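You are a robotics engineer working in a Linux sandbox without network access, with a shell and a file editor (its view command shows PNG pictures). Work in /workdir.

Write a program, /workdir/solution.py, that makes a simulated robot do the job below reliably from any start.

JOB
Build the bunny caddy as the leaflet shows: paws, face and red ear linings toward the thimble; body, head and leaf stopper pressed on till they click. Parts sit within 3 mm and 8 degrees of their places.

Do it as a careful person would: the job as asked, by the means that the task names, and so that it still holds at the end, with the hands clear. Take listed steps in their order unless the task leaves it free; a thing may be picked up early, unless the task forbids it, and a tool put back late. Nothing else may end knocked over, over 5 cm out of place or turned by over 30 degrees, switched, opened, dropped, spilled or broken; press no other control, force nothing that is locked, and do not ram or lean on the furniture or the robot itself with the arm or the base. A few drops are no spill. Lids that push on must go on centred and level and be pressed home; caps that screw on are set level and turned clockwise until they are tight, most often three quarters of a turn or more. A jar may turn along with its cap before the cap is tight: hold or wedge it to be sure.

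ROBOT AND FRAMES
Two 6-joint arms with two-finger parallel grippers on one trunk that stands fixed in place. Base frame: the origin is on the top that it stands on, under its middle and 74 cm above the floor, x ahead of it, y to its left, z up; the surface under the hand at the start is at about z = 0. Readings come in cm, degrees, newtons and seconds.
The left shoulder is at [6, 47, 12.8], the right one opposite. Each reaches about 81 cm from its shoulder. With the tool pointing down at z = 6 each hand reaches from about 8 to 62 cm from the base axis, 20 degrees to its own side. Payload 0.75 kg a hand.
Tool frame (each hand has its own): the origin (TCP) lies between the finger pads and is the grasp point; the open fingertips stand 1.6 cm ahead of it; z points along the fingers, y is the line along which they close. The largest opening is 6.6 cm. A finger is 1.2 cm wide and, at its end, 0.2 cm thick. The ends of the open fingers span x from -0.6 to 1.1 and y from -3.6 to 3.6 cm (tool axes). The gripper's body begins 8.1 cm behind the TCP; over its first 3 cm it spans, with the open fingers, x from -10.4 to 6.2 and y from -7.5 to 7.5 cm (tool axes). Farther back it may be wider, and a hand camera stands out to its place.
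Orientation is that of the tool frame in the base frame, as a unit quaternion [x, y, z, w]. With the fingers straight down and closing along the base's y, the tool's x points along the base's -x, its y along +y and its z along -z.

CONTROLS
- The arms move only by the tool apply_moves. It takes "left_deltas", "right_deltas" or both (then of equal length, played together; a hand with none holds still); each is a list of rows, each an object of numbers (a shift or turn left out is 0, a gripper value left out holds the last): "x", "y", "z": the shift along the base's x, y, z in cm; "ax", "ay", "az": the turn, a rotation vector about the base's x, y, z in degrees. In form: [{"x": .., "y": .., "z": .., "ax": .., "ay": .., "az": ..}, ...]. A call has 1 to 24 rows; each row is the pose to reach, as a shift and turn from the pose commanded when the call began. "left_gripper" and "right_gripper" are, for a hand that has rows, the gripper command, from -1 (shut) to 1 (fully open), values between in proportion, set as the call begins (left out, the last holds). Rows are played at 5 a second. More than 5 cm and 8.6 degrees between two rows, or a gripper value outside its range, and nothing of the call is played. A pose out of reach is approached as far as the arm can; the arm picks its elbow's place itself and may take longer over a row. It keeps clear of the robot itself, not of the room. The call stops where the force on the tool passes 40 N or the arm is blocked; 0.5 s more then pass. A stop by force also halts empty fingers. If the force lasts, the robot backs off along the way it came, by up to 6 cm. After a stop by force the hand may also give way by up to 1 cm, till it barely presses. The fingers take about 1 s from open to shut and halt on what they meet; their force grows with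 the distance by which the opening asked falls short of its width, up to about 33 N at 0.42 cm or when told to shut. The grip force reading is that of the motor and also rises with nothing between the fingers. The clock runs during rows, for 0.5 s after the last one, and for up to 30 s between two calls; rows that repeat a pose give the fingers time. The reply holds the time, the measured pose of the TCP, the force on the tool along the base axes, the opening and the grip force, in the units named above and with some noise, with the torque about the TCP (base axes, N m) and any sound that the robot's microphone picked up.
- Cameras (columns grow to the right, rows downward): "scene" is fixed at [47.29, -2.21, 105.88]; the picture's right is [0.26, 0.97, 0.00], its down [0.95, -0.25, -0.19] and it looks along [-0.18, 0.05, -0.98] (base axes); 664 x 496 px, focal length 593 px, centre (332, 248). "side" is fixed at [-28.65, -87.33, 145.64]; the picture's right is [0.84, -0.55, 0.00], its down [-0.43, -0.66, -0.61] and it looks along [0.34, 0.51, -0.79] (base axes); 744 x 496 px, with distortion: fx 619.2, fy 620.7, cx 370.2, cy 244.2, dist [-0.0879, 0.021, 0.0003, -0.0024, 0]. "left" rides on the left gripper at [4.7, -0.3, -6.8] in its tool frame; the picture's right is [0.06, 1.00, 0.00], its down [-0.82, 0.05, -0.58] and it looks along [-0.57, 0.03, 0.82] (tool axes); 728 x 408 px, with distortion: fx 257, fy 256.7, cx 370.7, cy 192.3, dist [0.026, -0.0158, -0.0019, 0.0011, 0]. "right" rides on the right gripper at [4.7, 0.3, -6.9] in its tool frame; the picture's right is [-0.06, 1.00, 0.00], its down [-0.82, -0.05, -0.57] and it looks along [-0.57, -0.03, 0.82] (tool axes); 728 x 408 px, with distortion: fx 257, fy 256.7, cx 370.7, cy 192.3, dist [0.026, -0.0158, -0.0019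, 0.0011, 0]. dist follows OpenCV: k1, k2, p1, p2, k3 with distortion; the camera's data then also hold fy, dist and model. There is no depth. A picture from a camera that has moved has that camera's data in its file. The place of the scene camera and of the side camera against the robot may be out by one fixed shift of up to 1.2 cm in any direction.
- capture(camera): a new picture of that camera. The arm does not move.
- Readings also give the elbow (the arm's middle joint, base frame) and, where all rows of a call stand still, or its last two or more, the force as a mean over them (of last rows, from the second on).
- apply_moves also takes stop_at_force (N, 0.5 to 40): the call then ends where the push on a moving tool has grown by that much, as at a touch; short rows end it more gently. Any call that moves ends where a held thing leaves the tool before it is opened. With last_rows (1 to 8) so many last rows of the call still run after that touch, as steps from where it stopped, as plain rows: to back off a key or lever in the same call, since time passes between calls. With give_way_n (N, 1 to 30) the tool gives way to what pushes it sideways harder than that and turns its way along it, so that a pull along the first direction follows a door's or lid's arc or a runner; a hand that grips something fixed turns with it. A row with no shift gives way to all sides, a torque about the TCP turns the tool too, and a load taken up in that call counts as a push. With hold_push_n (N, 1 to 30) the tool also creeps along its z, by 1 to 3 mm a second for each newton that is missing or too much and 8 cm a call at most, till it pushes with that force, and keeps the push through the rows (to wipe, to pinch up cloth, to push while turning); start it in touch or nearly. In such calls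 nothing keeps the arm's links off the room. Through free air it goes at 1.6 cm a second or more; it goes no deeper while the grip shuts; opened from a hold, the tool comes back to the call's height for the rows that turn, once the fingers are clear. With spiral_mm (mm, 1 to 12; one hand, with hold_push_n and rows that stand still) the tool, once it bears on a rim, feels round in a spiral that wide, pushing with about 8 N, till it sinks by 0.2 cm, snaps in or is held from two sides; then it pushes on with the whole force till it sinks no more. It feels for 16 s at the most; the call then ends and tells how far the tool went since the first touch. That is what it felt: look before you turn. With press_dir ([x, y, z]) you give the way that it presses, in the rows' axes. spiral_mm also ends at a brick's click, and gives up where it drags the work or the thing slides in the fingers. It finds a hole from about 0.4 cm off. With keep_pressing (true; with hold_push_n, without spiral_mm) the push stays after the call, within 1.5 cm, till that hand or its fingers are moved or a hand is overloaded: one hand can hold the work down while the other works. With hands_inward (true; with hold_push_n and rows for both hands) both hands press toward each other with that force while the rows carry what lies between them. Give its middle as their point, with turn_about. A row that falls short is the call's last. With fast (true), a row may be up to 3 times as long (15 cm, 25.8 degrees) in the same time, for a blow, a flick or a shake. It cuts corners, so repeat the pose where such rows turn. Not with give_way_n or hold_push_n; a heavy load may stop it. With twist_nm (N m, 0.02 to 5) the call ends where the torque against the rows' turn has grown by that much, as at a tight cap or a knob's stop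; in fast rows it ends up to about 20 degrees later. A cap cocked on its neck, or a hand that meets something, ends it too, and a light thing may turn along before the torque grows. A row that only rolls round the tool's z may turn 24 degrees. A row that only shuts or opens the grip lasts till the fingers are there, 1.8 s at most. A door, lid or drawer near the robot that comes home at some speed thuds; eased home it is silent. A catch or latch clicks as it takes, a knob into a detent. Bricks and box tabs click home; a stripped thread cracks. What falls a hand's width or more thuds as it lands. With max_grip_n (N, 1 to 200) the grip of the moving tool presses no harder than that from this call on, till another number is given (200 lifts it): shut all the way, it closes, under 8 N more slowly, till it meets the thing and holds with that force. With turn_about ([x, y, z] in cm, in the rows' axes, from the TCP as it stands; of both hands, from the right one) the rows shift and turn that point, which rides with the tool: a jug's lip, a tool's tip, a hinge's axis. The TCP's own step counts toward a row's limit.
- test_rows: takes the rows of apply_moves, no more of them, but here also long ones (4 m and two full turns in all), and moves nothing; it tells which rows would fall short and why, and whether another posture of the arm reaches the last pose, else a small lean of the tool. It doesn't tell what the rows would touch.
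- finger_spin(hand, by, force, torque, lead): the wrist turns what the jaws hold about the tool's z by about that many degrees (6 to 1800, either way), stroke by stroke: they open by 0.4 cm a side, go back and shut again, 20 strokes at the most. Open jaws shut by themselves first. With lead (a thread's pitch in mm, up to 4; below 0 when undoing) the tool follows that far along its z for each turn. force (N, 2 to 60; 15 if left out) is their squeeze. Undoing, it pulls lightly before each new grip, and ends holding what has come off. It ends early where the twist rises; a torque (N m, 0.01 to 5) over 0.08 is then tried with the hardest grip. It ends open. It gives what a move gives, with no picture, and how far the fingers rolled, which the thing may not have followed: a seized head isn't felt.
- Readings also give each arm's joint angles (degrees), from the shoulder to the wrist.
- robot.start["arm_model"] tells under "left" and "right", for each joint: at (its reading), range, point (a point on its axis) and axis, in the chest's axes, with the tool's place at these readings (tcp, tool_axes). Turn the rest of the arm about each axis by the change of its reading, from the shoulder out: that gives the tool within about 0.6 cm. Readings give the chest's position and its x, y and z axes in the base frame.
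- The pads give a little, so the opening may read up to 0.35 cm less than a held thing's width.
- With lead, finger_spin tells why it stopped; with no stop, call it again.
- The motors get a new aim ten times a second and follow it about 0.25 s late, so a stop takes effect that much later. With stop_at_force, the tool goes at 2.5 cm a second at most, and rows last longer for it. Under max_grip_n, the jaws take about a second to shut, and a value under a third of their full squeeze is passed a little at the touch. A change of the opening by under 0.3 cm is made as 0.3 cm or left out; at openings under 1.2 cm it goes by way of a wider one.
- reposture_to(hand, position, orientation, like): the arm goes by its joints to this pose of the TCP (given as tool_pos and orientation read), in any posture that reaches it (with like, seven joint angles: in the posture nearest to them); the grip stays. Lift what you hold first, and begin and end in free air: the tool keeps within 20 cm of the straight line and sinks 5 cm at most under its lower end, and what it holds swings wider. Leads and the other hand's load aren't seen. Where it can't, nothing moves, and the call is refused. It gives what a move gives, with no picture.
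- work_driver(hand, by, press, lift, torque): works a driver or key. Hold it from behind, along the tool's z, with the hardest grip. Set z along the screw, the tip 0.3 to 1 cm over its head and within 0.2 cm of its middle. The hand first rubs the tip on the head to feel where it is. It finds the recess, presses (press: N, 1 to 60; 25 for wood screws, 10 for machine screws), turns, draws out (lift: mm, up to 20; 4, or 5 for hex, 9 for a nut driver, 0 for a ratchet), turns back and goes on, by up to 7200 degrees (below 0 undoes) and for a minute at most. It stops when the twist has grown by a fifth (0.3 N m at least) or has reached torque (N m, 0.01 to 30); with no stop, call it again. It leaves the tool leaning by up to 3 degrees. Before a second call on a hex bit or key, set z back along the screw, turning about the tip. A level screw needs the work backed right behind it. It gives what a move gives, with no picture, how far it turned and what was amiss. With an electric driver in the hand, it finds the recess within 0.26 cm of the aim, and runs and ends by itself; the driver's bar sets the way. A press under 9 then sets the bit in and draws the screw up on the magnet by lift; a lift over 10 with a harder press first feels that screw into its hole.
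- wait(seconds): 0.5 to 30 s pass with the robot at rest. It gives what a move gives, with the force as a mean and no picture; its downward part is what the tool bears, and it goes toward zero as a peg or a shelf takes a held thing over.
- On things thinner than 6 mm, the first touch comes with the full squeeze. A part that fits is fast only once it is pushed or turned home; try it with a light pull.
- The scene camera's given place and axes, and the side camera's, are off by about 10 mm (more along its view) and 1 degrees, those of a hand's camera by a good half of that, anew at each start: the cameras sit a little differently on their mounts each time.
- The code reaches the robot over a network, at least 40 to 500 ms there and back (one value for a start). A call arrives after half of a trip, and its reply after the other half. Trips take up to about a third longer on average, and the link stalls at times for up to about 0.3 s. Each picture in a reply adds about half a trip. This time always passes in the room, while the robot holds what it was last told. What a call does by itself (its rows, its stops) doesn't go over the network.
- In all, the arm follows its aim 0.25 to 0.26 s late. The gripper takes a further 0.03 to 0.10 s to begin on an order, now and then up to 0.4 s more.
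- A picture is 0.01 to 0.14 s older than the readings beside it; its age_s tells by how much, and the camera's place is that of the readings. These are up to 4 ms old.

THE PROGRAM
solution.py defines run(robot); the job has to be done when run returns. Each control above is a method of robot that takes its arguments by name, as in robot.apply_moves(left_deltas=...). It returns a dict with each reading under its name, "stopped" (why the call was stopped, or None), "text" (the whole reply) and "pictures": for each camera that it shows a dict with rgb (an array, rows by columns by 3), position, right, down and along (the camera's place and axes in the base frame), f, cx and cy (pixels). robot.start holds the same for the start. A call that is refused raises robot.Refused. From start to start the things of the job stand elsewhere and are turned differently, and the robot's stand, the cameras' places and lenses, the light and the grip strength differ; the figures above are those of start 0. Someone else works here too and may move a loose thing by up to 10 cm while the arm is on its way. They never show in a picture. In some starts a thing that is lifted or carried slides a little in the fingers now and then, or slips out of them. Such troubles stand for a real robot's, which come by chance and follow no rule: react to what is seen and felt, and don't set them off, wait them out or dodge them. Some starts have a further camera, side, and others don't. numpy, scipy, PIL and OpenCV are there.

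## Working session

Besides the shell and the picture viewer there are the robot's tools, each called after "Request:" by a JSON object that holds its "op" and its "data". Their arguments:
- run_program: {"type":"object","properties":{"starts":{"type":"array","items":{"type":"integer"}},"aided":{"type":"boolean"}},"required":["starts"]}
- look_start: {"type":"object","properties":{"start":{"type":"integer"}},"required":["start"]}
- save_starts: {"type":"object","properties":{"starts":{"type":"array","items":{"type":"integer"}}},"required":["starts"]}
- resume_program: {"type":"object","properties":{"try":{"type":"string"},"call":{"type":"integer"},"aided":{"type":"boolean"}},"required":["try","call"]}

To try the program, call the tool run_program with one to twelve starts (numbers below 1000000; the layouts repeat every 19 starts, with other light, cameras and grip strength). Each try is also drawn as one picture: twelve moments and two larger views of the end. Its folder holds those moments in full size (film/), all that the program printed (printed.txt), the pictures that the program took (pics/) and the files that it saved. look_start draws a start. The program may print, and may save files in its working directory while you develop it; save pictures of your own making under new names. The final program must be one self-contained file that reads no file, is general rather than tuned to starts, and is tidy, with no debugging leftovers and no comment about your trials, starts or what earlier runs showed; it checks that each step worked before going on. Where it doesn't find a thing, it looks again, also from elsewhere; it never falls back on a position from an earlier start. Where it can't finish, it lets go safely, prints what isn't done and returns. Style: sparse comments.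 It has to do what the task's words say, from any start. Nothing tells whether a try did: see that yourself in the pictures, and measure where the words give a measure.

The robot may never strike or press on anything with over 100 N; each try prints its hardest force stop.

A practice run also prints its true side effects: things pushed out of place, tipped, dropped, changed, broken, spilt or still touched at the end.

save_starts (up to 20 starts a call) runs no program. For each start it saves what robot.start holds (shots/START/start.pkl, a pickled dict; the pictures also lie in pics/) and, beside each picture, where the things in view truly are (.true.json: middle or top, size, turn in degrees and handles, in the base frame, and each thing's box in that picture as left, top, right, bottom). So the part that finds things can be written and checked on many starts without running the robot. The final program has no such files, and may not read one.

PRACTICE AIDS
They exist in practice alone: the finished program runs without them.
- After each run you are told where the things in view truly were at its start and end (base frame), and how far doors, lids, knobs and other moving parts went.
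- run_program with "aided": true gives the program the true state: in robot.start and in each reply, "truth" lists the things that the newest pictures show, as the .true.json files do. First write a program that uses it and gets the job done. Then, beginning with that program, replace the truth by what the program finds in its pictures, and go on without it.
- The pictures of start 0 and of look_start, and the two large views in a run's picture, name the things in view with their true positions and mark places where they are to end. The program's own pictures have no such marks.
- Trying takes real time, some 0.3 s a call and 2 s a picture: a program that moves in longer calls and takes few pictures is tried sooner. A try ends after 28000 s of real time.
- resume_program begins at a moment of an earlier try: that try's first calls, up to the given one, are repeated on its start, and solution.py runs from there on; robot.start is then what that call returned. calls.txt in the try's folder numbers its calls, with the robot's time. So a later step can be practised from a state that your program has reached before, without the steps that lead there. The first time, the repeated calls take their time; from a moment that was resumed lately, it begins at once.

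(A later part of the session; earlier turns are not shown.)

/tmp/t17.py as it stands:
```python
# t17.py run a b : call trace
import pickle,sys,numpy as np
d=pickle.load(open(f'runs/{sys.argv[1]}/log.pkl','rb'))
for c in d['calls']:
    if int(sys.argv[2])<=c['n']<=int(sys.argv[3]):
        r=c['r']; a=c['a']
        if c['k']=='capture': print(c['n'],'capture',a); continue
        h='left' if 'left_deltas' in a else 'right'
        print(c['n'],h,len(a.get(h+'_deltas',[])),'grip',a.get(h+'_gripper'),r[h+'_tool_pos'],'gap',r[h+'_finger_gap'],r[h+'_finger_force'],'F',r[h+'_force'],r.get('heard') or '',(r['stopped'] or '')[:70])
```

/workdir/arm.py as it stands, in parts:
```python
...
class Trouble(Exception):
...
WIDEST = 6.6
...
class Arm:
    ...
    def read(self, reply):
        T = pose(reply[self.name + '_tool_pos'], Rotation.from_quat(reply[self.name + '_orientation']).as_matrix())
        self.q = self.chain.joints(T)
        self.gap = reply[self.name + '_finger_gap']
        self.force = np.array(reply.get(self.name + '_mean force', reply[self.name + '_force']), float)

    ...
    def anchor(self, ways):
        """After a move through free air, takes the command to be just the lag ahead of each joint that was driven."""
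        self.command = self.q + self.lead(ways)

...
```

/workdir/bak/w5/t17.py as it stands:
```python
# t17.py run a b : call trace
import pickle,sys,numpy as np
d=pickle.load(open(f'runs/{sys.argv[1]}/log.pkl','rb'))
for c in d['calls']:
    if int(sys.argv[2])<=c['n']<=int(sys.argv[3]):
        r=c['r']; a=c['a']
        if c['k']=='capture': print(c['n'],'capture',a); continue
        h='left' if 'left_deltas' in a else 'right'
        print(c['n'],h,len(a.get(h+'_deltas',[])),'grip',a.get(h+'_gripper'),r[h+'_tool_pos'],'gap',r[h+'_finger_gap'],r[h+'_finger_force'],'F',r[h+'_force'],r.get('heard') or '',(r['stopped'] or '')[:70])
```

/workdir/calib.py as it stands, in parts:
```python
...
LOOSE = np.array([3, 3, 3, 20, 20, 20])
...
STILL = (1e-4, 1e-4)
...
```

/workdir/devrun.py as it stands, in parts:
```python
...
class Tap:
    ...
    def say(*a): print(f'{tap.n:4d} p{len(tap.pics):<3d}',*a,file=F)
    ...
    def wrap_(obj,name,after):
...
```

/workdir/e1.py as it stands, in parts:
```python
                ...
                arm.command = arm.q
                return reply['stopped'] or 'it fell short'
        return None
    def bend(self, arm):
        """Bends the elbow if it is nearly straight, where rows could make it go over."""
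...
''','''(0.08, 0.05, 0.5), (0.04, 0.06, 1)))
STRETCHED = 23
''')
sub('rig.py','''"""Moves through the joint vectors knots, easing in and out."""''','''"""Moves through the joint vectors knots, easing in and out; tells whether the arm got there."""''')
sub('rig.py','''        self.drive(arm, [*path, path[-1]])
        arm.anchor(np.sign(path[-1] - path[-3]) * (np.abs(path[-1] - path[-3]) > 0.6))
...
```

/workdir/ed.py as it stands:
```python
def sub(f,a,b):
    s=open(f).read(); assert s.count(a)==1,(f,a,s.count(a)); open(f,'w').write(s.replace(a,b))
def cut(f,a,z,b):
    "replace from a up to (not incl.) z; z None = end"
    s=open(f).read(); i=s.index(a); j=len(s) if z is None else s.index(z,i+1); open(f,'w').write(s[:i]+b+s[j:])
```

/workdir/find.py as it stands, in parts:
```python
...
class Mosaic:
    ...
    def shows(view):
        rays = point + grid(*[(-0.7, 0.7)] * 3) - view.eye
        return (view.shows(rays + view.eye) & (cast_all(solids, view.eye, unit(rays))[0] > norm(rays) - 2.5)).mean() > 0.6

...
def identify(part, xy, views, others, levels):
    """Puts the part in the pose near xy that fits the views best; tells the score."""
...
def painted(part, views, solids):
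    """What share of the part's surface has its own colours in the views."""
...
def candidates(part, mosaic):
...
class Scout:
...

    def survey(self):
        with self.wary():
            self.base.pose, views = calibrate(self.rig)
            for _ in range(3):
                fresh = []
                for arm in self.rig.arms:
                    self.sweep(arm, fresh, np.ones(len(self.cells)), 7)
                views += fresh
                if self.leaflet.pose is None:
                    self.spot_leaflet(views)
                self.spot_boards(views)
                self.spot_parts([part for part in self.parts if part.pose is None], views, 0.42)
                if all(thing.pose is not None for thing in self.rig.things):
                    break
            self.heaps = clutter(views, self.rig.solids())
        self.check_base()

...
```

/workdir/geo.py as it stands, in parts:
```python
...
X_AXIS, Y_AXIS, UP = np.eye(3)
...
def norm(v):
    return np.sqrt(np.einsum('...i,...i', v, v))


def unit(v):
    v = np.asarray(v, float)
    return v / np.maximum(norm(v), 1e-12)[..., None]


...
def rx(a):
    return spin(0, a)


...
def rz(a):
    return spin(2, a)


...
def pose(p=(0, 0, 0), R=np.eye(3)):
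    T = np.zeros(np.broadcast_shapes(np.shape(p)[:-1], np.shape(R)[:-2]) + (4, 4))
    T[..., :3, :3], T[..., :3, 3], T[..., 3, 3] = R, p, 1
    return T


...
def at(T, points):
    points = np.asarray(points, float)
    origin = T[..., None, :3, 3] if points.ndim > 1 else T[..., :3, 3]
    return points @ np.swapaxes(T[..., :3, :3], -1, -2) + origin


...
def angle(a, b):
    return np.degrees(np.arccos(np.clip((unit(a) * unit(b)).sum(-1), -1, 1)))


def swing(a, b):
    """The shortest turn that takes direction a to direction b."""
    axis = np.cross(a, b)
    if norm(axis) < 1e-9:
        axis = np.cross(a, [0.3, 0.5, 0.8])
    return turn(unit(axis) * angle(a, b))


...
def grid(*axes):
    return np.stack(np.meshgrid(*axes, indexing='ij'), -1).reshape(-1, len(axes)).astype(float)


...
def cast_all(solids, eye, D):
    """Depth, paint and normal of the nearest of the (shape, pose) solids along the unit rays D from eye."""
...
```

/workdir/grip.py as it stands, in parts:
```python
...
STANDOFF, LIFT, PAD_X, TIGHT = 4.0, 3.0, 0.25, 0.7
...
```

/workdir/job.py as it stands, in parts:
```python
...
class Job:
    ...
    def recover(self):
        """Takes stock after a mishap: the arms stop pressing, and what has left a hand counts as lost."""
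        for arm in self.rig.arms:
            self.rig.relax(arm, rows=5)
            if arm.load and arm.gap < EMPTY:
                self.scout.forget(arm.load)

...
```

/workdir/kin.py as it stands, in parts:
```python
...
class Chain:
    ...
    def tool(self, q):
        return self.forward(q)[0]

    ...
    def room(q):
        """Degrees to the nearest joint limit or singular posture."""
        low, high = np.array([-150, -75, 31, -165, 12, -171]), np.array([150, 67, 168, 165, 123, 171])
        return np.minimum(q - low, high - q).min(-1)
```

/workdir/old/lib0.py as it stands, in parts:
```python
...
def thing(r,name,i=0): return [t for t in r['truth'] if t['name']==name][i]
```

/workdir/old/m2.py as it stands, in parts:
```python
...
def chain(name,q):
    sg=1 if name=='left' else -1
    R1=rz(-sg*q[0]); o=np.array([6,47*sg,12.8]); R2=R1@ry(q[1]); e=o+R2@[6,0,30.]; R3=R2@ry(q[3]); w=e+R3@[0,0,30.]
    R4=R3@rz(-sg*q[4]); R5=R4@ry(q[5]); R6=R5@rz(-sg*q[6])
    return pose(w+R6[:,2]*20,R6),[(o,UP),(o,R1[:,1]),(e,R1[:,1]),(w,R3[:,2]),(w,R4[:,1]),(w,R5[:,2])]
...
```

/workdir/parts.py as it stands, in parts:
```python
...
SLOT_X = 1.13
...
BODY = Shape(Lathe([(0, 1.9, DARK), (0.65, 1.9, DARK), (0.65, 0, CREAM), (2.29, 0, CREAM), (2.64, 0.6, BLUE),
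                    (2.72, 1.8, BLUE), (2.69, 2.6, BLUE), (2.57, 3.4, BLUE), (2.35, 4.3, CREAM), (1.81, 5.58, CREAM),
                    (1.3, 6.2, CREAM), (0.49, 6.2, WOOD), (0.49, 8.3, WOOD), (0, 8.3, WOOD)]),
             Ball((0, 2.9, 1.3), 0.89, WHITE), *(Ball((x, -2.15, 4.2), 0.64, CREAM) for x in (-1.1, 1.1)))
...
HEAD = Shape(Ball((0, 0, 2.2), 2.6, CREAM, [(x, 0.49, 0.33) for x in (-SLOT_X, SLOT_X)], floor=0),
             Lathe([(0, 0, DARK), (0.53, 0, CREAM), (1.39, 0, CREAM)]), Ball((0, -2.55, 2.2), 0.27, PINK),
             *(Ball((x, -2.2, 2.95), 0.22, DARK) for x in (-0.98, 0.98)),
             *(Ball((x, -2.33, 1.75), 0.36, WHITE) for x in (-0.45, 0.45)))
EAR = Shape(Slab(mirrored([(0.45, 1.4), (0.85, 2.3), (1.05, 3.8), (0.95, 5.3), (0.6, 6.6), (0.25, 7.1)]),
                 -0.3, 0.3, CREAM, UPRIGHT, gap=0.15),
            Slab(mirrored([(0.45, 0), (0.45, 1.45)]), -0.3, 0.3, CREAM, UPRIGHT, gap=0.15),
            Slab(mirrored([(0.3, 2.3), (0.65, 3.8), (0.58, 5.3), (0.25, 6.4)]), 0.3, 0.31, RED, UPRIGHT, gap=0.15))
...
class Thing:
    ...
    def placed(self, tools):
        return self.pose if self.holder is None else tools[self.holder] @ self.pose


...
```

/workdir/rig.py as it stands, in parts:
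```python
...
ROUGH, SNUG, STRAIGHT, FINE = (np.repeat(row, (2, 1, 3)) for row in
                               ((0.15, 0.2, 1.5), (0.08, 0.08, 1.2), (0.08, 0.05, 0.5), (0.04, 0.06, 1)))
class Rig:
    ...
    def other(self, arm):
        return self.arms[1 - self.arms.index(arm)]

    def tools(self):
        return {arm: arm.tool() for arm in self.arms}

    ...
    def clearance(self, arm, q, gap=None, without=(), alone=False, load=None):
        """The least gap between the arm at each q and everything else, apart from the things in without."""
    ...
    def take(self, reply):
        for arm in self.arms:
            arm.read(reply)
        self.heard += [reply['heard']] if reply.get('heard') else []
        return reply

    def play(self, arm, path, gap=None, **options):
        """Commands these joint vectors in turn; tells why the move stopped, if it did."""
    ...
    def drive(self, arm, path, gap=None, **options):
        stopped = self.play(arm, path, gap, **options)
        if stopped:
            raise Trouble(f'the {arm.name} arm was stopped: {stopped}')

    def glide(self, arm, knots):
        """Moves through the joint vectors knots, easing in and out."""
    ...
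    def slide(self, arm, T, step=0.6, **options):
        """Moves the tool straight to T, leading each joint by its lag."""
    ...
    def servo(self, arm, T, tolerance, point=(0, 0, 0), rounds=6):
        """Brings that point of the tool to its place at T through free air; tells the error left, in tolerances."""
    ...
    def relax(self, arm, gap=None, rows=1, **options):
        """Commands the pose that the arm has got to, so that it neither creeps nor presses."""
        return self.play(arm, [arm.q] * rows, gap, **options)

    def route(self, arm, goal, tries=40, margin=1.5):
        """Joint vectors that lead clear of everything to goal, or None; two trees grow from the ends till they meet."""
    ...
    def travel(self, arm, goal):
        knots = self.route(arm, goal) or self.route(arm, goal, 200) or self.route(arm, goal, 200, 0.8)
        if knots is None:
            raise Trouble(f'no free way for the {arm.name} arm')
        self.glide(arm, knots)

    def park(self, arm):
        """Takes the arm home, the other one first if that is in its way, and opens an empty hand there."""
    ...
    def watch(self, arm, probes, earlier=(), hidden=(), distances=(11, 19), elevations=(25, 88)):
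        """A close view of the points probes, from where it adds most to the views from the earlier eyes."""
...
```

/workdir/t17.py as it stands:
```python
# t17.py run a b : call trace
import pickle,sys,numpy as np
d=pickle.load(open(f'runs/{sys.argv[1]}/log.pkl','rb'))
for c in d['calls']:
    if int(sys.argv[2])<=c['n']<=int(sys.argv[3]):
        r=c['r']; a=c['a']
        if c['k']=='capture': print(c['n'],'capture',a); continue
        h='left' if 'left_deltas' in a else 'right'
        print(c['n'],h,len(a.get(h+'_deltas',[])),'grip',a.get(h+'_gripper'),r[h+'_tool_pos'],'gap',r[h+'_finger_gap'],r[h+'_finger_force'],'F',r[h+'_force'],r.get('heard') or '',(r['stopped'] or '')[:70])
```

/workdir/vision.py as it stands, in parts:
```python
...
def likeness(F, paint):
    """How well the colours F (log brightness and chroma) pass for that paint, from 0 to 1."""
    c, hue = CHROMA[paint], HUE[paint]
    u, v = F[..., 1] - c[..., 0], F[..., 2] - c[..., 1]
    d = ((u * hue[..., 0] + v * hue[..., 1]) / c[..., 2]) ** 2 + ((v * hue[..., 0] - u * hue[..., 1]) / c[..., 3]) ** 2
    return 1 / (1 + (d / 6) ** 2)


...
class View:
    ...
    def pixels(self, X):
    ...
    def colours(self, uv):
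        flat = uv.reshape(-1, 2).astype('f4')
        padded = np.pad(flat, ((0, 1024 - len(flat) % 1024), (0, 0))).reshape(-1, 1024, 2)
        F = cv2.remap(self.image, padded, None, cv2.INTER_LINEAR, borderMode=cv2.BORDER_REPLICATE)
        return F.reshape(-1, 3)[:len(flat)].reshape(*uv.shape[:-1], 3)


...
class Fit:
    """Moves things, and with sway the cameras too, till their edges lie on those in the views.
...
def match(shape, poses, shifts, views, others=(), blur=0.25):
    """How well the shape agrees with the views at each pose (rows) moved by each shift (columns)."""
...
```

```bash
cd /workdir && python - <<'E'
s=open('e1.py').read()
i=s.index("sub('rig.py','''        self.drive(arm, [*path, path[-1]])")
s=s[:i].replace("or 'it fell short'","or FELL_SHORT").replace("STRETCHED = 23\n","STRETCHED, FELL_SHORT = 23, 'it fell short'\n")+r'''
sub('rig.py',"""        self.drive(arm, [*path, path[-1]])
        arm.anchor(np.sign(path[-1] - path[-3]) * (np.abs(path[-1] - path[-3]) > 0.6))
""","""        if self.drive(arm, [*path, path[-1]], FELL_SHORT):
            return False
        arm.anchor(np.sign(path[-1] - path[-3]) * (np.abs(path[-1] - path[-3]) > 0.6))
        return True
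""")
cut('rig.py','    def drive(','    def glide(',"""    def drive(self, arm, path, harmless=None):
        stopped = self.play(arm, path)
        if stopped not in (None, harmless):
            raise Trouble(f'the {arm.name} arm was stopped: {stopped}')
        return stopped

""")
sub('rig.py','def slide(self, arm, T, step=0.6, **options):','def slide(self, arm, T):')
sub('rig.py','norm(way[:3]) / step','norm(way[:3]) / 0.6')
sub('rig.py','path[-1], path[-1]], **options)','path[-1], path[-1]])')
sub('rig.py','def play(self, arm, path, gap=None, **options):','def play(self, arm, path, gap=None):')
sub('rig.py',"""        if gap is not None:
            options[arm.name + '_gripper'] = float(np.clip(2 * gap / WIDEST - 1, -1, 1))
""","""        grip = {} if gap is None else {arm.name + '_gripper': float(np.clip(2 * gap / WIDEST - 1, -1, 1))}
""")
sub('rig.py',"rows}, **options))","rows}, **grip))")
sub('rig.py','def relax(self, arm, gap=None, rows=1, **options):','def relax(self, arm, gap=None, rows=1):')
sub('rig.py','        return self.play(arm, [arm.q] * rows, gap, **options)','        self.play(arm, [arm.q] * rows, gap)')
sub('rig.py','vias = vias[self.clearance(arm, vias, load=arm.load) >= margin][:tries]','vias = vias[(self.clearance(arm, vias, load=arm.load) >= margin) & (arm.chain.room(vias) > 3)][:tries]')
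cut('rig.py','    def travel(','    def park(',"""    def travel(self, arm, goal):
        for _ in range(3):
            knots = self.route(arm, goal) or self.route(arm, goal, 200) or self.route(arm, goal, 200, 0.8)
            if knots is None:
                break
            if self.glide(arm, knots):
                return
        raise Trouble(f'no free way for the {arm.name} arm')

""")
sub('rig.py',"""            self.glide(arm, knots) if knots else self.travel(arm, arm.home)
""","""            if knots is None or not self.glide(arm, knots):
                self.travel(arm, arm.home)
""")
sub('rig.py',"""            if knots is not None:
                self.glide(arm, knots)
                return True
""","""            if knots is not None and self.glide(arm, knots):
                return True
""")
sub('geo.py','import contextmanager','import contextmanager, suppress')
sub('job.py',"""        for back, tolerance in ((2.6, ROUGH), (0.6, SNUG), (0, SNUG)):
            rig.servo(arm, tool @ pose(-UP * back), tolerance, rounds=3)
            if norm(at(tool, -UP * back) - arm.tool()[:3, 3]) > 0.6:
                arm.anchor(rig.slide(arm, tool @ pose(-UP * STANDOFF)))
                raise Trouble(f'the hand did not get to the {part.name}')
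""","""        try:
            for back, tolerance in ((2.6, ROUGH), (0.6, SNUG), (0, SNUG)):
                rig.servo(arm, tool @ pose(-UP * back), tolerance, rounds=3)
                if norm(at(tool, -UP * back) - arm.tool()[:3, 3]) > 0.6:
                    raise Trouble(f'the hand did not get to the {part.name}')
        except Trouble:
            arm.anchor(rig.slide(arm, tool @ pose(-UP * STANDOFF)))
            raise
""")

cut('find.py','HEAD_MARKS =','def identify(','''+"'''"+'''# From the head's centre: the ear slots, the neck hole, the eyes and the nose.
HEAD_MARKS = np.array([(-SLOT_X, 0, 2.33), (SLOT_X, 0, 2.33), (0, 0, -2.2),
                       (-0.98, -2.33, 0.78), (0.98, -2.33, 0.78), (0, -2.75, 0)])


def head_marks(view, centre, rotations):
    """How plainly each mark shows with the head in each rotation, how squarely it faces the view, and where it is."""
    out = HEAD_MARKS @ np.swapaxes(rotations, 1, 2)
    X = centre + out
    plain = np.median(view.colours(view.pixels(centre + grid(*[(-1.2, 0, 1.2)] * 3)))[:, 0])
    F = view.colours(view.pixels(X))
    there = np.clip((plain - F[..., 0] - 0.25) / 0.45, 0, 1)
    there[:, -1] = np.clip((F[:, -1, 1] - 0.14) / 0.1, 0, 1)
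    return there, (unit(out) * unit(view.eye - X)).sum(-1) * view.shows(X) * (X[..., 2] > 0.6), X


def head_turn(centre, views, rotations):
    """The rotation in which the head's marks match the views best."""
    score = 0
    for view in views:
        there, square, _ = head_marks(view, centre, rotations)
        score += ((there - 0.35) * np.clip(3 * square - 0.3, 0, 1)) @ [1.5, 1.5, 1.5, 1, 1, 1]
    return rotations[score.argmax()]


def face_votes(head, views, solids):
    """Above zero if the views show the face where the head's pose has it, below zero if on the far side."""
    total = 0
    for view in views:
        T = head.placed(view.tools)
        there, square, X = head_marks(view, at(T, head.blob), T[:3, :3] @ rz([0, 180]))
        rays = (X - view.eye).reshape(-1, 3)
        clear = (cast_all(solids, view.eye, unit(rays))[0] > norm(rays)).reshape(2, -1)
        total += ((2 * there - 1) * (square > 0.25) * clear)[:, 3:].sum(1) @ [1, -1]
    return total


def body_spin(T, views, solids):
    """The turn about its axis that brings a body at T to look as in the views."""
    turns = np.arange(-180, 180, 10)
    scores = match(BODY, T @ pose(R=rz(turns)), np.zeros((1, 3)), views, solids, 0.15)[:, 0]
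    return turns[(scores + 0.015 * (turns == 0)).argmax()]


'''+"'''"+''')
cut('find.py','def painted(','def candidates(','''+"'''"+'''def painted(shape, T, views, solids):
    """What share of the shape's surface has its own colours in the views."""
    inner, hits = at(T, 0.7 * shape.probes + 0.3 * shape.middle), []
    for view in views:
        rays = unit(inner - view.eye)
        depth, paint, _ = cast_all([(shape, T)], view.eye, rays)
        plain = view.shows(inner) & (paint > DARK) & (cast_all(solids, view.eye, rays)[0] > depth)
        hits += list(likeness(view.colours(view.pixels(inner)), paint)[plain])
    return sum(hits) / (len(hits) + 3)


def settle_pose(part, views, others):
    """Refines a part's pose, trying the ways it may be turned in itself; tells the score."""
    def refined(T, reaches, give=LOOSE):
        part.pose = T
        return Fit({part: give}, views, others, reaches, STILL).score[part], part.pose

    shape, first, solids = part.shape, part.pose, [(thing.shape, thing.pose) for thing in others]
    score, T = refined(first, (8, 6, 4, 3, 2))
    if shape is HEAD:
        centre = at(T, part.blob)
        for rotations in (rz(np.arange(0, 360, 3)), Rotation.random(20000, random_state=0).as_matrix()):
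            R = head_turn(centre, views, rotations)
            score, T = max((score, T), refined(pose(centre - R @ part.blob, R), (4, 3, 2)), key=lambda pair: pair[0])
    elif shape is BODY:
        score, T = refined(T @ pose(R=rz(body_spin(T, views, solids))), (5, 4, 3, 2))
    plumb = UP * np.sign(T[2, 2])
    if angle(T[:3, 2], plumb) < 20:
        R, middle = swing(T[:3, 2], plumb) @ T[:3, :3], at(T, shape.middle)
        level = refined(pose(middle - R @ shape.middle, R), (4, 3, 2), np.array([3, 3, 3, 0.1, 0.1, 20]))
        if level[0] > score - 0.05:
            score, T = level
    part.pose = T
    if (shape is HEAD and face_votes(part, views, solids) + 0.5 * T[:3, 1] @ first[:3, 1] < 0
            or shape is EAR and painted(EAR, T @ ABOUT, views, solids) > painted(EAR, T, views, solids) + 0.1):
        part.pose = T @ ABOUT
    return score * min(1, painted(shape, part.pose, views, solids) / 0.5)


'''+"'''"+''')
sub('parts.py','UPRIGHT = pose(R=rx(90))','UPRIGHT, ABOUT = pose(R=rx(90)), pose(R=rz(180))')
sub('job.py',"""    def seat_guess(""",'''+"'''"+'''    def check_front(self, part, views):
        """Tells if the held part's front is where it is thought to be; if not, turns its pose to suit."""
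        rig, turn = self.rig, 0
        T, solids = part.placed(rig.tools()), rig.solids((part,))
        if part.shape is BODY:
            turn = body_spin(T, views, solids)
        elif part.shape is HEAD:
            for side in (0, 180, 0):
                if abs(face_votes(part, views, solids)) < 2:
                    probes = at(T, part.blob - 2.7 * rz(side + np.arange(-60, 61, 30))[:, :, 1])
                    view = rig.watch(rig.other(part.holder), probes, (), (), (11, 26), (8, 50))
                    views = views + [view] * (view is not None)
            turn = 180 * (face_votes(part, views, solids) < 0)
        if abs(turn) > 20:
            part.pose = part.pose @ pose(R=rz(turn))
        return abs(turn) <= 20

    def seat_guess('''+"'''"+''')
sub('job.py',"""                continue
            rig.heard.clear()
            grips.tried""","""                continue
            if not self.check_front(part, views):
                return False
            rig.heard.clear()
            grips.tried""")
cut('job.py','    def build(self):','        for _ in range(3):\\n            for part','''+"'''"+'''    def survey(self):
        for _ in range(2):
            with suppress(*self.mishaps):
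                return self.scout.survey()
            self.recover()
        self.scout.survey()

    def build(self):
'''+"'''"+''')
sub('main.py','job.scout.survey()','job.survey()')
sub('devrun.py','if not src: job.scout.survey()','if not src: job.survey()')
sub('devrun.py',"    wrap_(job,'advance'","    wrap_(job,'check_front',lambda r,n,pre,p,v: say('  front',r,'extra calls',tap.n-n,'' if r else 'TROUBLE') if p.name in('body','head') else None)\\n    wrap_(rig,'play',lambda r,n,pre,*a: say('  FAILED play',r[:80],a[0].motors.round()) if r else None)\\n    wrap_(job,'advance'")
'''
open('e1.py','w').write(s)
E
python e1.py && grep -n "painted(\|head_turns\|\.drive(\|relax(.*=" *.py | grep -v "^solution\|^t[0-9]\|^e1\|^m[0-9]" | cut -c1-170 && ./b devrun.py d2.py && OMP_NUM_THREADS=1 python -c "import solution; print('ok')"; sed -n 30,60p kin.py; cat t19.py
```

```text
find.py:185:def painted(shape, T, views, solids):
find.py:219:            or shape is EAR and painted(EAR, T @ ABOUT, views, solids) > painted(EAR, T, views, solids) + 0.1):
find.py:221:    return score * min(1, painted(shape, part.pose, views, solids) / 0.5)
job.py:173:        rig.relax(arm, gap, rows=3)
job.py:188:        rig.relax(arm, 0, rows=4)
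job.py:213:        rig.relax(arm, rows=2)
job.py:214:        rig.relax(arm, self.opening(arm, arm.tool(), arm.gap + 0.2, 1.4, part), rows=3)
job.py:305:        rig.relax(arm, rows=2)
job.py:338:            self.rig.relax(arm, rows=5)
rig.py:106:        if self.drive(arm, [*path, path[-1]], FELL_SHORT):
rig.py:122:        self.drive(arm, [*path, path[-1], path[-1]])
rig.py:138:            self.drive(arm, [np.where(ways, before + 0.9 * step + ways * arm.lag, arm.command)] * 3)
rig.py:167:            self.drive(arm, [arm.command + step + lead - earlier] * 3)
rig.py:189:    def relax(self, arm, gap=None, rows=1):
rig.py:254:            self.relax(arm, WIDEST, rows=4)
rig.py:261:            self.relax(arm, gap, rows=4)
ok
        return pose(wrist + self.hand * R[..., 2], R), points, axes

    def tool(self, q):
        return self.forward(q)[0]

    def joints(self, T):
        w = T[..., :3, 3] - self.hand * T[..., :3, 2] - self.shoulder
        a, b = self.upper, self.fore
        bend = np.arccos(np.clip(((w * w).sum(-1) - a * a - b * b) / (2 * a * b), -1, 1))
        lean = np.arctan2(norm(w[..., :2]), w[..., 2]) - np.arctan2(b * np.sin(bend), a + b * np.cos(bend))
        waist = np.degrees(np.arctan2(w[..., 1], w[..., 0]))
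        M = np.swapaxes(rz(waist) @ ry(np.degrees(lean + bend)), -1, -2) @ T[..., :3, :3]
        return np.stack([waist, np.degrees(lean) - self.crank, np.degrees(bend) + self.crank,
                         np.degrees(np.arctan2(M[..., 1, 2], M[..., 0, 2])),
                         np.degrees(np.arccos(np.clip(M[..., 2, 2], -1, 1))),
                         np.degrees(np.arctan2(M[..., 2, 1], -M[..., 2, 0]))], -1)

    @staticmethod
    def room(q):
        """Degrees to the nearest joint limit or singular posture; those of a nearly straight elbow count less."""
        above, below = q - [-150, -75, 40, -165, 12, -171], [150, 67, 168, 165, 123, 171] - q
        above[..., 2] = np.maximum(above[..., 2], above[..., 2] / 3 + 2)
        return np.minimum(above, below).min(-1)
# survey detection offline, first 14+14 views
from off import *
import find
for run in sys.argv[1:]:
    job,d=offline(run); rig=job.rig; sc=job.scout
    L=[l for l in d['log'] if l['tag']==''][1:29]; views=[view_of(rig,dict(l)) for l in L]
    sc.base.pose=pickle.load(open(f'runs/{run}/ck.pkl','rb'))['ck']['survey']['things']['base'][0]
    tr={}
    for l in L:
        for t in l['truth']: tr.setdefault(t['name'],{})[tuple(t.get('centre',()))]=t
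    sc.spot_leaflet(views); sc.spot_boards(views); s=''; t0=time.time()
    mo=Mosaic(views,[(sc.leaflet.shape,sc.leaflet.pose)])
    for p in sorted(sc.parts,key=lambda part:(part.shape in (HEAD, THIMBLE))+2*(part.shape is EAR)):
        r=search(p,mo,sc.others(p),sc.usual_places(p)); Ts=list(tr[TN[p.name]].values())
        s+=f' {p.name[:5]} {r:.2f}'
        bad=p.pose is None
        if not bad:
            c=at(p.pose,p.shape.middle); T=min(Ts,key=lambda t:norm(t['centre']-c))
            bad=norm(c-T['centre'])>1.6 or abs(angle(p.pose[:3,2],UP)-T['tilt'])>15
        if bad or p.shape is HEAD:
            C=np.array(list(candidates(p,mo))).reshape(-1,2); e=norm(C-Ts[0]['centre'][:2])
            s+=f'({"WRONG " if bad else ""}{np.round(Ts[0]["centre"])} rank {e.argmin() if len(e) else None}/{len(e)} {e.min() if len(e) else 0:.1f})'
            if bad: p.pose=None
    print(run[4:],[x.pose is not None for x in (sc.leaflet,*sc.boards)].count(False),s,f'{time.time()-t0:.0f}s',flush=True)
```

```bash
cd /workdir && cat > d3.py <<'E'
from devrun import *
def run(robot):
    tap=Tap(robot); job=Job(tap); tap.job=job; rig=job.rig
    for arm in rig.arms:
        s=-arm.chain.side
        rig.park(rig.other(arm))
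        goal=np.array([s*25,25,45,0,80,0.]); rig.travel(arm,goal); print(arm.name,arm.motors.round(1),arm.q.round(1),arm.tool()[:3,3])
        T=arm.chain.tool(arm.q); out=unit(T[:3,3]-arm.chain.hand*T[:3,2]-arm.chain.shoulder)
        r=rig.take(tap.apply_moves(**{arm.name+'_deltas':[dict(zip('xyz',(out*k).tolist())) for k in (1,2,3,4,4)]}))
        print(arm.motors.round(1),arm.tool()[:3,3],[l for l in r['text'].split('\n') if 'reach' in l]); t=r['clock']
        rig.bend(arm); arm.command=arm.q; r=tap.log[-1]['r']; print('bent',tap.log[-1]['k'],arm.motors.round(1),arm.q.round(1),arm.tool()[:3,3],r['clock']-t,r['stopped'],r['text'][-200:])
        rig.relax(arm,rows=3); print(arm.motors.round(1),arm.tool()[:3,3])
        print(rig.glide(arm,[np.array([s*25,40,12,0,80,0.])]),arm.motors.round(1))
        rig.park(arm); print((arm.q-arm.home).round(1))
E
./b devrun.py d3.py; (OMP_NUM_THREADS=1 python t19.py 020_start25 020_start46 020_start36 020_start40 > t19.out 2>&1 &)
```

```text
(no output)
```

Request:
{"op": "run_program", "data": {"starts": [0], "aided": true}}

```text
start 0: the program ran to its end; ended at 33 s after 16 calls; force stops 0; side effects: none; picture: runs/021_start0/film.png
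truly, at the start (base frame, cm): caddy base middle [29.5, -3.6, 3.7], turned -82.0 degrees; bunny collar middle [35.1, 24.5, 1.3], turned -86.0 degrees; wooden ear middle [43.4, 28.1, 4.4], turned -86.0 degrees; wooden ear middle [43.9, 21.1, 4.4], turned -86.0 degrees; pincushion middle [26.7, -42.3, 2.8], turned -33.0 degrees; wooden spool middle [50.2, -29.3, 1.6], turned -82.0 degrees; thimble middle [44.6, -16.2, 1.1], turned 95.0 degrees; carrot needle tube middle [20.8, -34.9, 1.1], turned 84.0 degrees; bunny body middle [29.3, 38.6, 2.0], turned 149.0 degrees; bunny head middle [16.9, 22.7, 2.4], turned -77.0 degrees; leaf stopper middle [48.6, -11.2, 0.8], turned 72.0 degrees; bunny parts board middle [36.7, 24.1, 1.1], turned -86.0 degrees; caddy notions parts board middle [36.0, -31.6, 1.2], turned -92.0 degrees; leaflet middle [62.3, -3.1, 13.3], turned -88.0 degrees
truly, at the end (base frame, cm): caddy base middle [29.5, -3.6, 3.7], turned -82.0 degrees; bunny collar middle [35.1, 24.5, 1.3], turned -86.0 degrees; wooden ear middle [43.4, 28.1, 4.4], turned -86.0 degrees; wooden ear middle [43.9, 21.1, 4.4], turned -86.0 degrees; pincushion middle [26.7, -42.3, 2.8], turned -33.0 degrees; wooden spool middle [50.2, -29.3, 1.6], turned -82.0 degrees; thimble middle [44.6, -16.2, 1.1], turned 95.0 degrees; carrot needle tube middle [20.8, -34.9, 1.1], turned 84.0 degrees; bunny body middle [29.3, 38.6, 2.0], turned 149.0 degrees; bunny head middle [16.9, 22.7, 2.4], turned -77.0 degrees; leaf stopper middle [48.6, -11.2, 0.8], turned 72.0 degrees; caddy notions parts board middle [36.0, -31.6, 1.2], turned -92.0 degrees; bunny parts board middle [36.7, 24.1, 1.1], turned -86.0 degrees; doll quilt middle [34.1, -58.2, 1.9], its own corners [[31.7, -62.5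, 0.1], [25.2, -57.1, 0.1], [47.3, -58.2, 0.1], [42.5, -69.7, 0.1]], 26% lying open
left [-24.6  25.6  43.6  -0.9  81.2   0.3] [-24.6  25.5  43.7  -0.9  81.1   0.2] [57.01 23.27 30.6 ]
[-24.6  38.7  17.6  -1.   94.3   0.3] [58.78 22.5  31.73] ['left hand out of reach, approached as far as the arm can: row 3 (row 3: the arm is stretched; short by 0.6 cm and 0.0 degrees)']
bent reposture_to [-24.6  26.4  44.3  -1.1  82.3   0.2] [-24.6  26.4  44.3  -1.1  82.4   0.1] [56.8  23.31 29.09] 1.5999999999999996 None ce: 0.1
right_joint angles: [19.8, -30.9, 0.0, 111.8, 1.0, 99.5, 0.0]
right_elbow: [-3.69, -50.5, 41.6]
chest position: [0.0, 0.0, 12.8]
chest axes: [[1.0, 0.0, 0.0], [0.0, 1.0, 0.0], [0.0, 0.0, 1.0]]
[-24.6  26.4  45.   -1.1  82.2   0.2] [56.73 23.35 28.74]
False [-25.   23.1  44.8   0.4  64.8  -0. ]
[ 0.1 -1.5 -3.1 -0.1  2.9  0.1]
right [25.  26.  44.4  0.  80.8 -0.1] [25.  25.8 44.6 -0.  80.6 -0. ] [ 57.09 -23.15  29.76]
[25.  39.1 18.4  0.  93.5 -0.2] [ 59.05 -22.24  30.98] ['right hand out of reach, approached as far as the arm can: row 3 (row 3: the arm is stretched; short by 0.6 cm and 0.0 degrees)']
bent reposture_to [25.1 26.9 44.8 -0.1 81.7  0. ] [25.1 26.8 45.  -0.1 81.4  0. ] [ 57.05 -23.17  28.41] 1.5 None ce: 0.0
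right_joint angles: [25.1, 26.9, 0.0, 44.8, -0.1, 81.7, 0.0]
right_elbow: [23.1, -38.99, 36.89]
chest position: [0.0, 0.0, 12.8]
chest axes: [[1.0, 0.0, 0.0], [0.0, 1.0, 0.0], [0.0, 0.0, 1.0]]
[25.1 26.9 45.1 -0.1 81.7  0. ] [ 57.   -23.19  28.25]
False [25.1 23.6 44.3 -0.1 65.8  0. ]
[ 0.6 -1.6 -3.2 -0.1  3.   0.3]
```

```bash
cd /workdir && cat t19.out; cat moved.py; for s in 16 40 36 46; do echo "== $s"; OMP_NUM_THREADS=1 python moved.py 020_start$s | cut -c1-170 | head -30; done
```

```text
start25 0  body 0.69 colla 0.59 spool 0.65 pincu 0.79 carro 0.80 leaf  0.71 head 0.60([48. 31.  2.] rank 0/10 0.2) thimb 0.50 right 0.64 left  0.62 30s
# moved.py run [upto] : changes in the truth over the pictures
import pickle,sys,numpy as np
d=pickle.load(open(f'runs/{sys.argv[1]}/log.pkl','rb')); last={}; upto=int(sys.argv[2]) if len(sys.argv)>2 else 9999
for k,l in enumerate(d['log']):
    if l['n']>upto: break
    for t in l['truth'] or []:
        c=np.array(t.get('centre',t.get('top')),float); name=t['name']
        if 'ear' in name: continue
        if name in last:
            c0,y0,n0=last[name]
            if np.linalg.norm(c-c0)>0.35 and (c[2]<5 and c0[2]<5): print(f'calls {n0}-{l["n"]} p{k} {name}',c0,'->',c,y0,t.get('yaw'))
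        last[name]=(c,t.get('yaw'),l['n'])
== 16
calls 522-526 p93 wooden spool [ 42.6 -15.8   2.1] -> [ 42.9 -15.    2.1] 57.0 65.0
== 40
calls 317-331 p71 caddy base [31.6  0.7  3.7] -> [33.8  0.7  3.7] -102.0 -97.0
== 36
calls 401-410 p76 bunny parts board [32.  32.8  1.1] -> [31.5 33.   1.1] -86.0 -86.0
calls 816-835 p141 leaf stopper [ 43.4 -17.7   1.6] -> [ 44.  -17.7   1.6] 31.0 35.0
== 46
calls 120-125 p36 bunny body [12.2 17.9  2.1] -> [14.8 18.5  2.1] 76.0 77.0
calls 646-663 p119 caddy base [26.5  9.3  3.7] -> [26.5  8.9  3.7] -98.0 -100.0
calls 693-711 p125 pincushion [39.7 -3.8  3.9] -> [39.8 -4.   2. ] -66.0 -68.0
calls 767-778 p135 carrot needle tube [18.2 -4.6  1.1] -> [39.5 -4.2  4.8] -167.0 -178.0
calls 778-797 p136 carrot needle tube [39.5 -4.2  4.8] -> [40.  -4.3  1.1] -178.0 -179.0
```

```bash
cd /workdir && grep -h "sink mouth 4.9" runs/020_*/dev.txt | cut -c1-260; grep -v " servo" runs/020_start40/dev.txt | cut -c1-230 | sed -n '/\[collar\]/,/\[head\]/p'
```

```text
 594 p105   sink mouth 4.9 -> 0.03 rot [ 1.2 -0.6 -0.6] h/side/Fz 558/18/2 541/9/2 514/2/2 496/2/2 470/3/2 440/7/2 417/7/4 374/8/5 330/9/5 277/15/5 222/21/5 173/30/4 114/33/4 69/34/5 14/33/4 5/28/10 1/26/13 3/22/18 []
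 531 p95    sink mouth 4.9 -> 0.07 rot [-0.5  0.3  0.2] h/side/Fz 550/18/3 514/15/2 512/12/2 512/7/1 493/13/2 491/10/-0 474/6/3 458/5/2 433/5/2 396/5/3 354/20/2 344/32/0 290/38/2 227/38/2 192/25/3 134/29/2 75/34/1 50/26/4 27/19/4 9/11/7 8/8/11 7/7/11 7/7/15 []
 547 p96    sink mouth 4.9 -> 0.05 rot [-0.   0.2  0.4] h/side/Fz 550/14/3 504/7/3 502/7/1 499/3/2 495/6/3 478/7/3 437/9/2 399/6/3 350/2/3 324/7/3 269/7/3 220/24/-1 188/25/3 114/23/2 77/26/2 41/16/3 6/15/3 6/11/5 6/9/8 5/8/10 []
 518 p95    sink mouth 4.9 -> 1.31 rot [ 1.  -1.3 -0.3] h/side/Fz 583/4/2 521/4/2 503/4/1 494/4/2 432/6/2 398/6/2 338/11/2 304/19/2 273/25/2 212/42/1 149/51/0 115/48/0 131/45/-2 []
 572 p101   sink mouth 4.9 -> 4.85 rot [ 1.  -0.6 -0.3] h/side/Fz 545/10/2 540/10/2 517/10/2 492/12/2 491/11/0 493/9/-2 488/13/7 487/11/9 485/10/10 []
 604 p104   sink mouth 4.9 -> 0.04 rot [ 0.5 -0.4  0.2] h/side/Fz 558/7/3 553/3/3 529/2/3 508/7/3 505/6/3 503/5/3 441/7/3 404/7/3 354/9/3 326/13/3 276/15/4 230/30/3 182/47/3 121/54/2 95/53/6 52/52/6 6/54/0 3/52/3 4/50/7 4/48/11 []
 674 p116   sink mouth 4.9 -> 0.10 rot [ 1.7 -1.7 -0.7] h/side/Fz 552/7/3 499/3/2 485/4/2 452/8/2 410/7/1 385/9/2 342/7/2 280/8/2 230/18/1 185/29/1 122/30/1 70/47/1 35/44/0 11/42/2 11/42/3 9/42/5 10/41/6 []
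 553 p101   sink mouth 4.9 -> 0.09 rot [-0.1 -0.2  0.1] h/side/Fz 542/19/1 521/4/0 498/6/1 469/7/1 458/4/1 428/8/1 383/10/1 323/30/0 319/36/1 245/36/2 200/32/1 156/34/2 111/33/2 62/31/2 34/25/2 32/23/4 14/23/5 14/21/7 13/20/9 9/18/12 []
 659 p119   sink mouth 4.9 -> 2.57 rot [ 1.  -1.  -0.2] h/side/Fz 523/29/2 512/15/1 513/15/-1 515/9/0 498/9/2 481/4/4 456/5/2 441/7/1 386/4/2 338/19/2 296/30/2 239/50/1 257/48/-1 []
 243 p55  [collar] t 636 cpu 54
 251 p57    confirm 2 0.87 [  -0.02    0.03   -0.14    0.05    0.01 -179.9 ] at [38.  41.2  3. ] tilt 0 ([38.3, 41.2, 3.2], -2.0, 0)
 251 p57  pick head False left seat score -0.4 tilts 12 12 h 2.2 cost 0.16 w 5.2 gap 6.58
 258 p59    confirm 2 0.69 [ 0.03 -0.01  0.06 -0.    0.   -0.14] at [38.  41.2  3.1] tilt 0 ([38.3, 41.2, 3.2], -2.0, 0)
 266 p59  pick head True left seat score -0.4 tilts 12 12 h 2.2 cost 0.16 w 5.2 gap 4.84
 269 p60    regard 1 True 0.42 n 127 d [-0.09 -0.05 -0.31  0.78 -5.47 -0.2 ]
 278 p63    measure 3 [0.58 0.75 0.76] n [325 473 248] d [ 0.06 -0.14  0.01  3.23  2.7  -4.63] 
 290 p63    sink mouth 1.2 -> 0.67 rot [2.4 0.8 0.2] h/side/Fz 216/28/3 154/23/4 147/11/2 144/20/-2 145/7/1 126/8/4 125/9/2 99/17/7 87/19/10 83/21/12 69/19/12 67/21/14 []
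 295 p65    measure 2 [0.71 0.8  0.78] n [272 338 117] d [-0.04  0.    0.34  4.76  6.08 -8.61] 
 311 p69    measure 4 [0.55 0.83 0.76] n [600 731 321] d [-0.04  0.   -0.05  5.34  5.35  0.58] 
 311 p69  inspect head (array([0.01, 0.72, 7.82, 8.17]), False) False ([33.6, 0.2, 12.5], -109.0, 8)
 317 p71    confirm 2 0.85 [ 0.02 -0.01 -0.01 -0.2   0.09 -0.14] at [33.4  0.3 12.3] tilt 8 ([33.6, 0.2, 12.5], -109.0, 8)
 328 p71  pick head True right seat score -1.0 tilts 17 12 h 2.2 cost 0.16 w 5.2 gap 4.84
 331 p72    regard 1 True 0.73 n 128 d [ 0.02 -0.07 -0.06  1.84  0.48  0.16]
 349 p78  FOUND base [33.76  0.75 -0.  ]
 349 p78    measure 3 [0.48] n [845] d [0. 0. 0. 0. 0. 0.] BASE MOVED
 353 p79    regard 1 True 0.86 n 121 d [ 0.06  0.08 -0.02 -1.1  -0.09  5.21]
 364 p82    measure 3 [0.69 0.81 0.71] n [340 464 321] d [-0.03 -0.    0.04  0.02 -0.06  0.07] 
 373 p82    sink mouth 1.2 -> 0.90 rot [ 0.4 -0.5 -0.2] h/side/Fz 191/4/3 184/2/3 166/2/3 153/3/4 113/3/3 103/3/6 99/2/7 93/1/9 90/1/4 []
 386 p85    measure 3 [0.69 0.77 0.7 ] n [371 336 242] d [-0.02  0.01 -0.02 -0.15 -0.08  0.04] 
 396 p85    sink mouth 1.2 -> 0.54 rot [ 0.3 -0.1  0.2] h/side/Fz 205/3/4 187/11/4 152/5/4 111/3/5 110/2/3 100/1/7 82/3/9 65/1/11 62/1/14 54/9/14 []
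 401 p87    measure 2 [0.66 0.79 0.77] n [291 317 134] d [-0.12 -0.22  0.21 -1.83  1.47 -0.4 ] 
 401 p87  inspect head (array([0.04, 0.6 , 2.55, 0.32]), True) False ([35.5, 0.2, 12.3], -96.0, 2)
 417 p87    sink mouth 0.15 -> -0.02 rot [-0.6 -1.3 -0. ] h/side/Fz 98/6/5 57/11/4 60/12/-0 66/11/-0 68/12/4 23/5/4 -0/5/4 -3/5/6 -2/3/5 []
 429 p87    push z/Fz 0/5 -3/11 -12/-1 -12/-4 -9/-2 -10/2 -8/3 -9/6 -10/10 -18/18 -21/19 -62/20 moved [-0.07  0.09 -0.62] [ 1.1  0.4 -0.1] ['snap']
 433 p89    measure 2 [0.78 0.82 0.  ] n [131  97   0] d [-0.01  0.05  0.12 -0.3  -0.05  0.17] 
 433 p89  inspect head (array([0.06, 0.12, 0.31, 0.5 ]), True) True ([35.5, 0.1, 11.8], -96.0, 0)
 433 p89  [head] t 1042 cpu 62
```

```bash
cd /workdir && OMP_NUM_THREADS=1 python t17.py 020_start16 519 527; cat full.py; OMP_NUM_THREADS=1 python full.py 020_start16 92 93; cat t19.out
```

```text
519 right 20 grip None [38.49, -25.1, 25.52] gap 3.28 0.0 F [-9.2, -9.9, -4.3]  
520 right 8 grip None [44.35, -13.89, 7.37] gap 3.28 0.1 F [-12.8, -15.3, 0.4]  
521 right 1 grip None [44.34, -13.84, 7.35] gap 3.28 0.0 F [-9.7, -11.6, -1.2]  
522 capture {'camera': 'right'}
523 right 20 grip None [48.02, -24.24, 10.83] gap 3.28 0.1 F [16.1, 11.3, 1.2]  
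524 right 11 grip None [41.39, -16.44, 5.92] gap 3.28 0.1 F [9.8, 8.4, 1.6]  
525 right 3 grip 0.5757575757575757 [41.4, -16.46, 5.9] gap 5.16 0.1 F [3.0, 2.4, 0.8]  
526 capture {'camera': 'right'}
527 left 5 grip None [24.25, 39.73, 26.78] gap 6.6 0.1 F [-4.8, 1.7, -5.8]  
# full.py run k1 k2 ... : whole pictures with overlay
from off import *
job,d=offline(sys.argv[1]); ims=[]
for k in map(int,sys.argv[2:]):
    l=d['log'][k]; v=view_of(job.rig,l); set_things(job,l['things'])
    im=np.array(l['pic']['rgb']).copy()
    so=[(t.shape,t.placed(v.tools)) for t in job.rig.things if t.pose is not None]
    for i,(s,T) in enumerate(so):
        for u in Edges(v,s,T,so[:i]+so[i+1:]).pixels: cv2.circle(im,tuple(int(round(x)) for x in u),0,(255,255,0),-1)
    b=cv2.resize((v.blocked<8).astype('u1'),im.shape[1::-1],interpolation=cv2.INTER_NEAREST)
    cv2.drawContours(im,cv2.findContours(b,cv2.RETR_LIST,cv2.CHAIN_APPROX_NONE)[0],-1,(0,255,255),1)
    cv2.putText(im,f"p{k} {l['cam']}",(5,15),0,.5,(255,255,255)); ims.append(im)
mosaic(ims,2,'view/a.png')
start25 0  body 0.69 colla 0.59 spool 0.65 pincu 0.79 carro 0.80 leaf  0.71 head 0.60([48. 31.  2.] rank 0/10 0.2) thimb 0.50 right 0.64 left  0.62 30s
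start46 0  body 0.55 colla 0.44 spool 0.54 pincu 0.68 carro 0.72 leaf  0.62 head 0.82([42. 21.  2.] rank 0/10 1.0) thimb 0.32 right 0.65 left  0.57 33s
```

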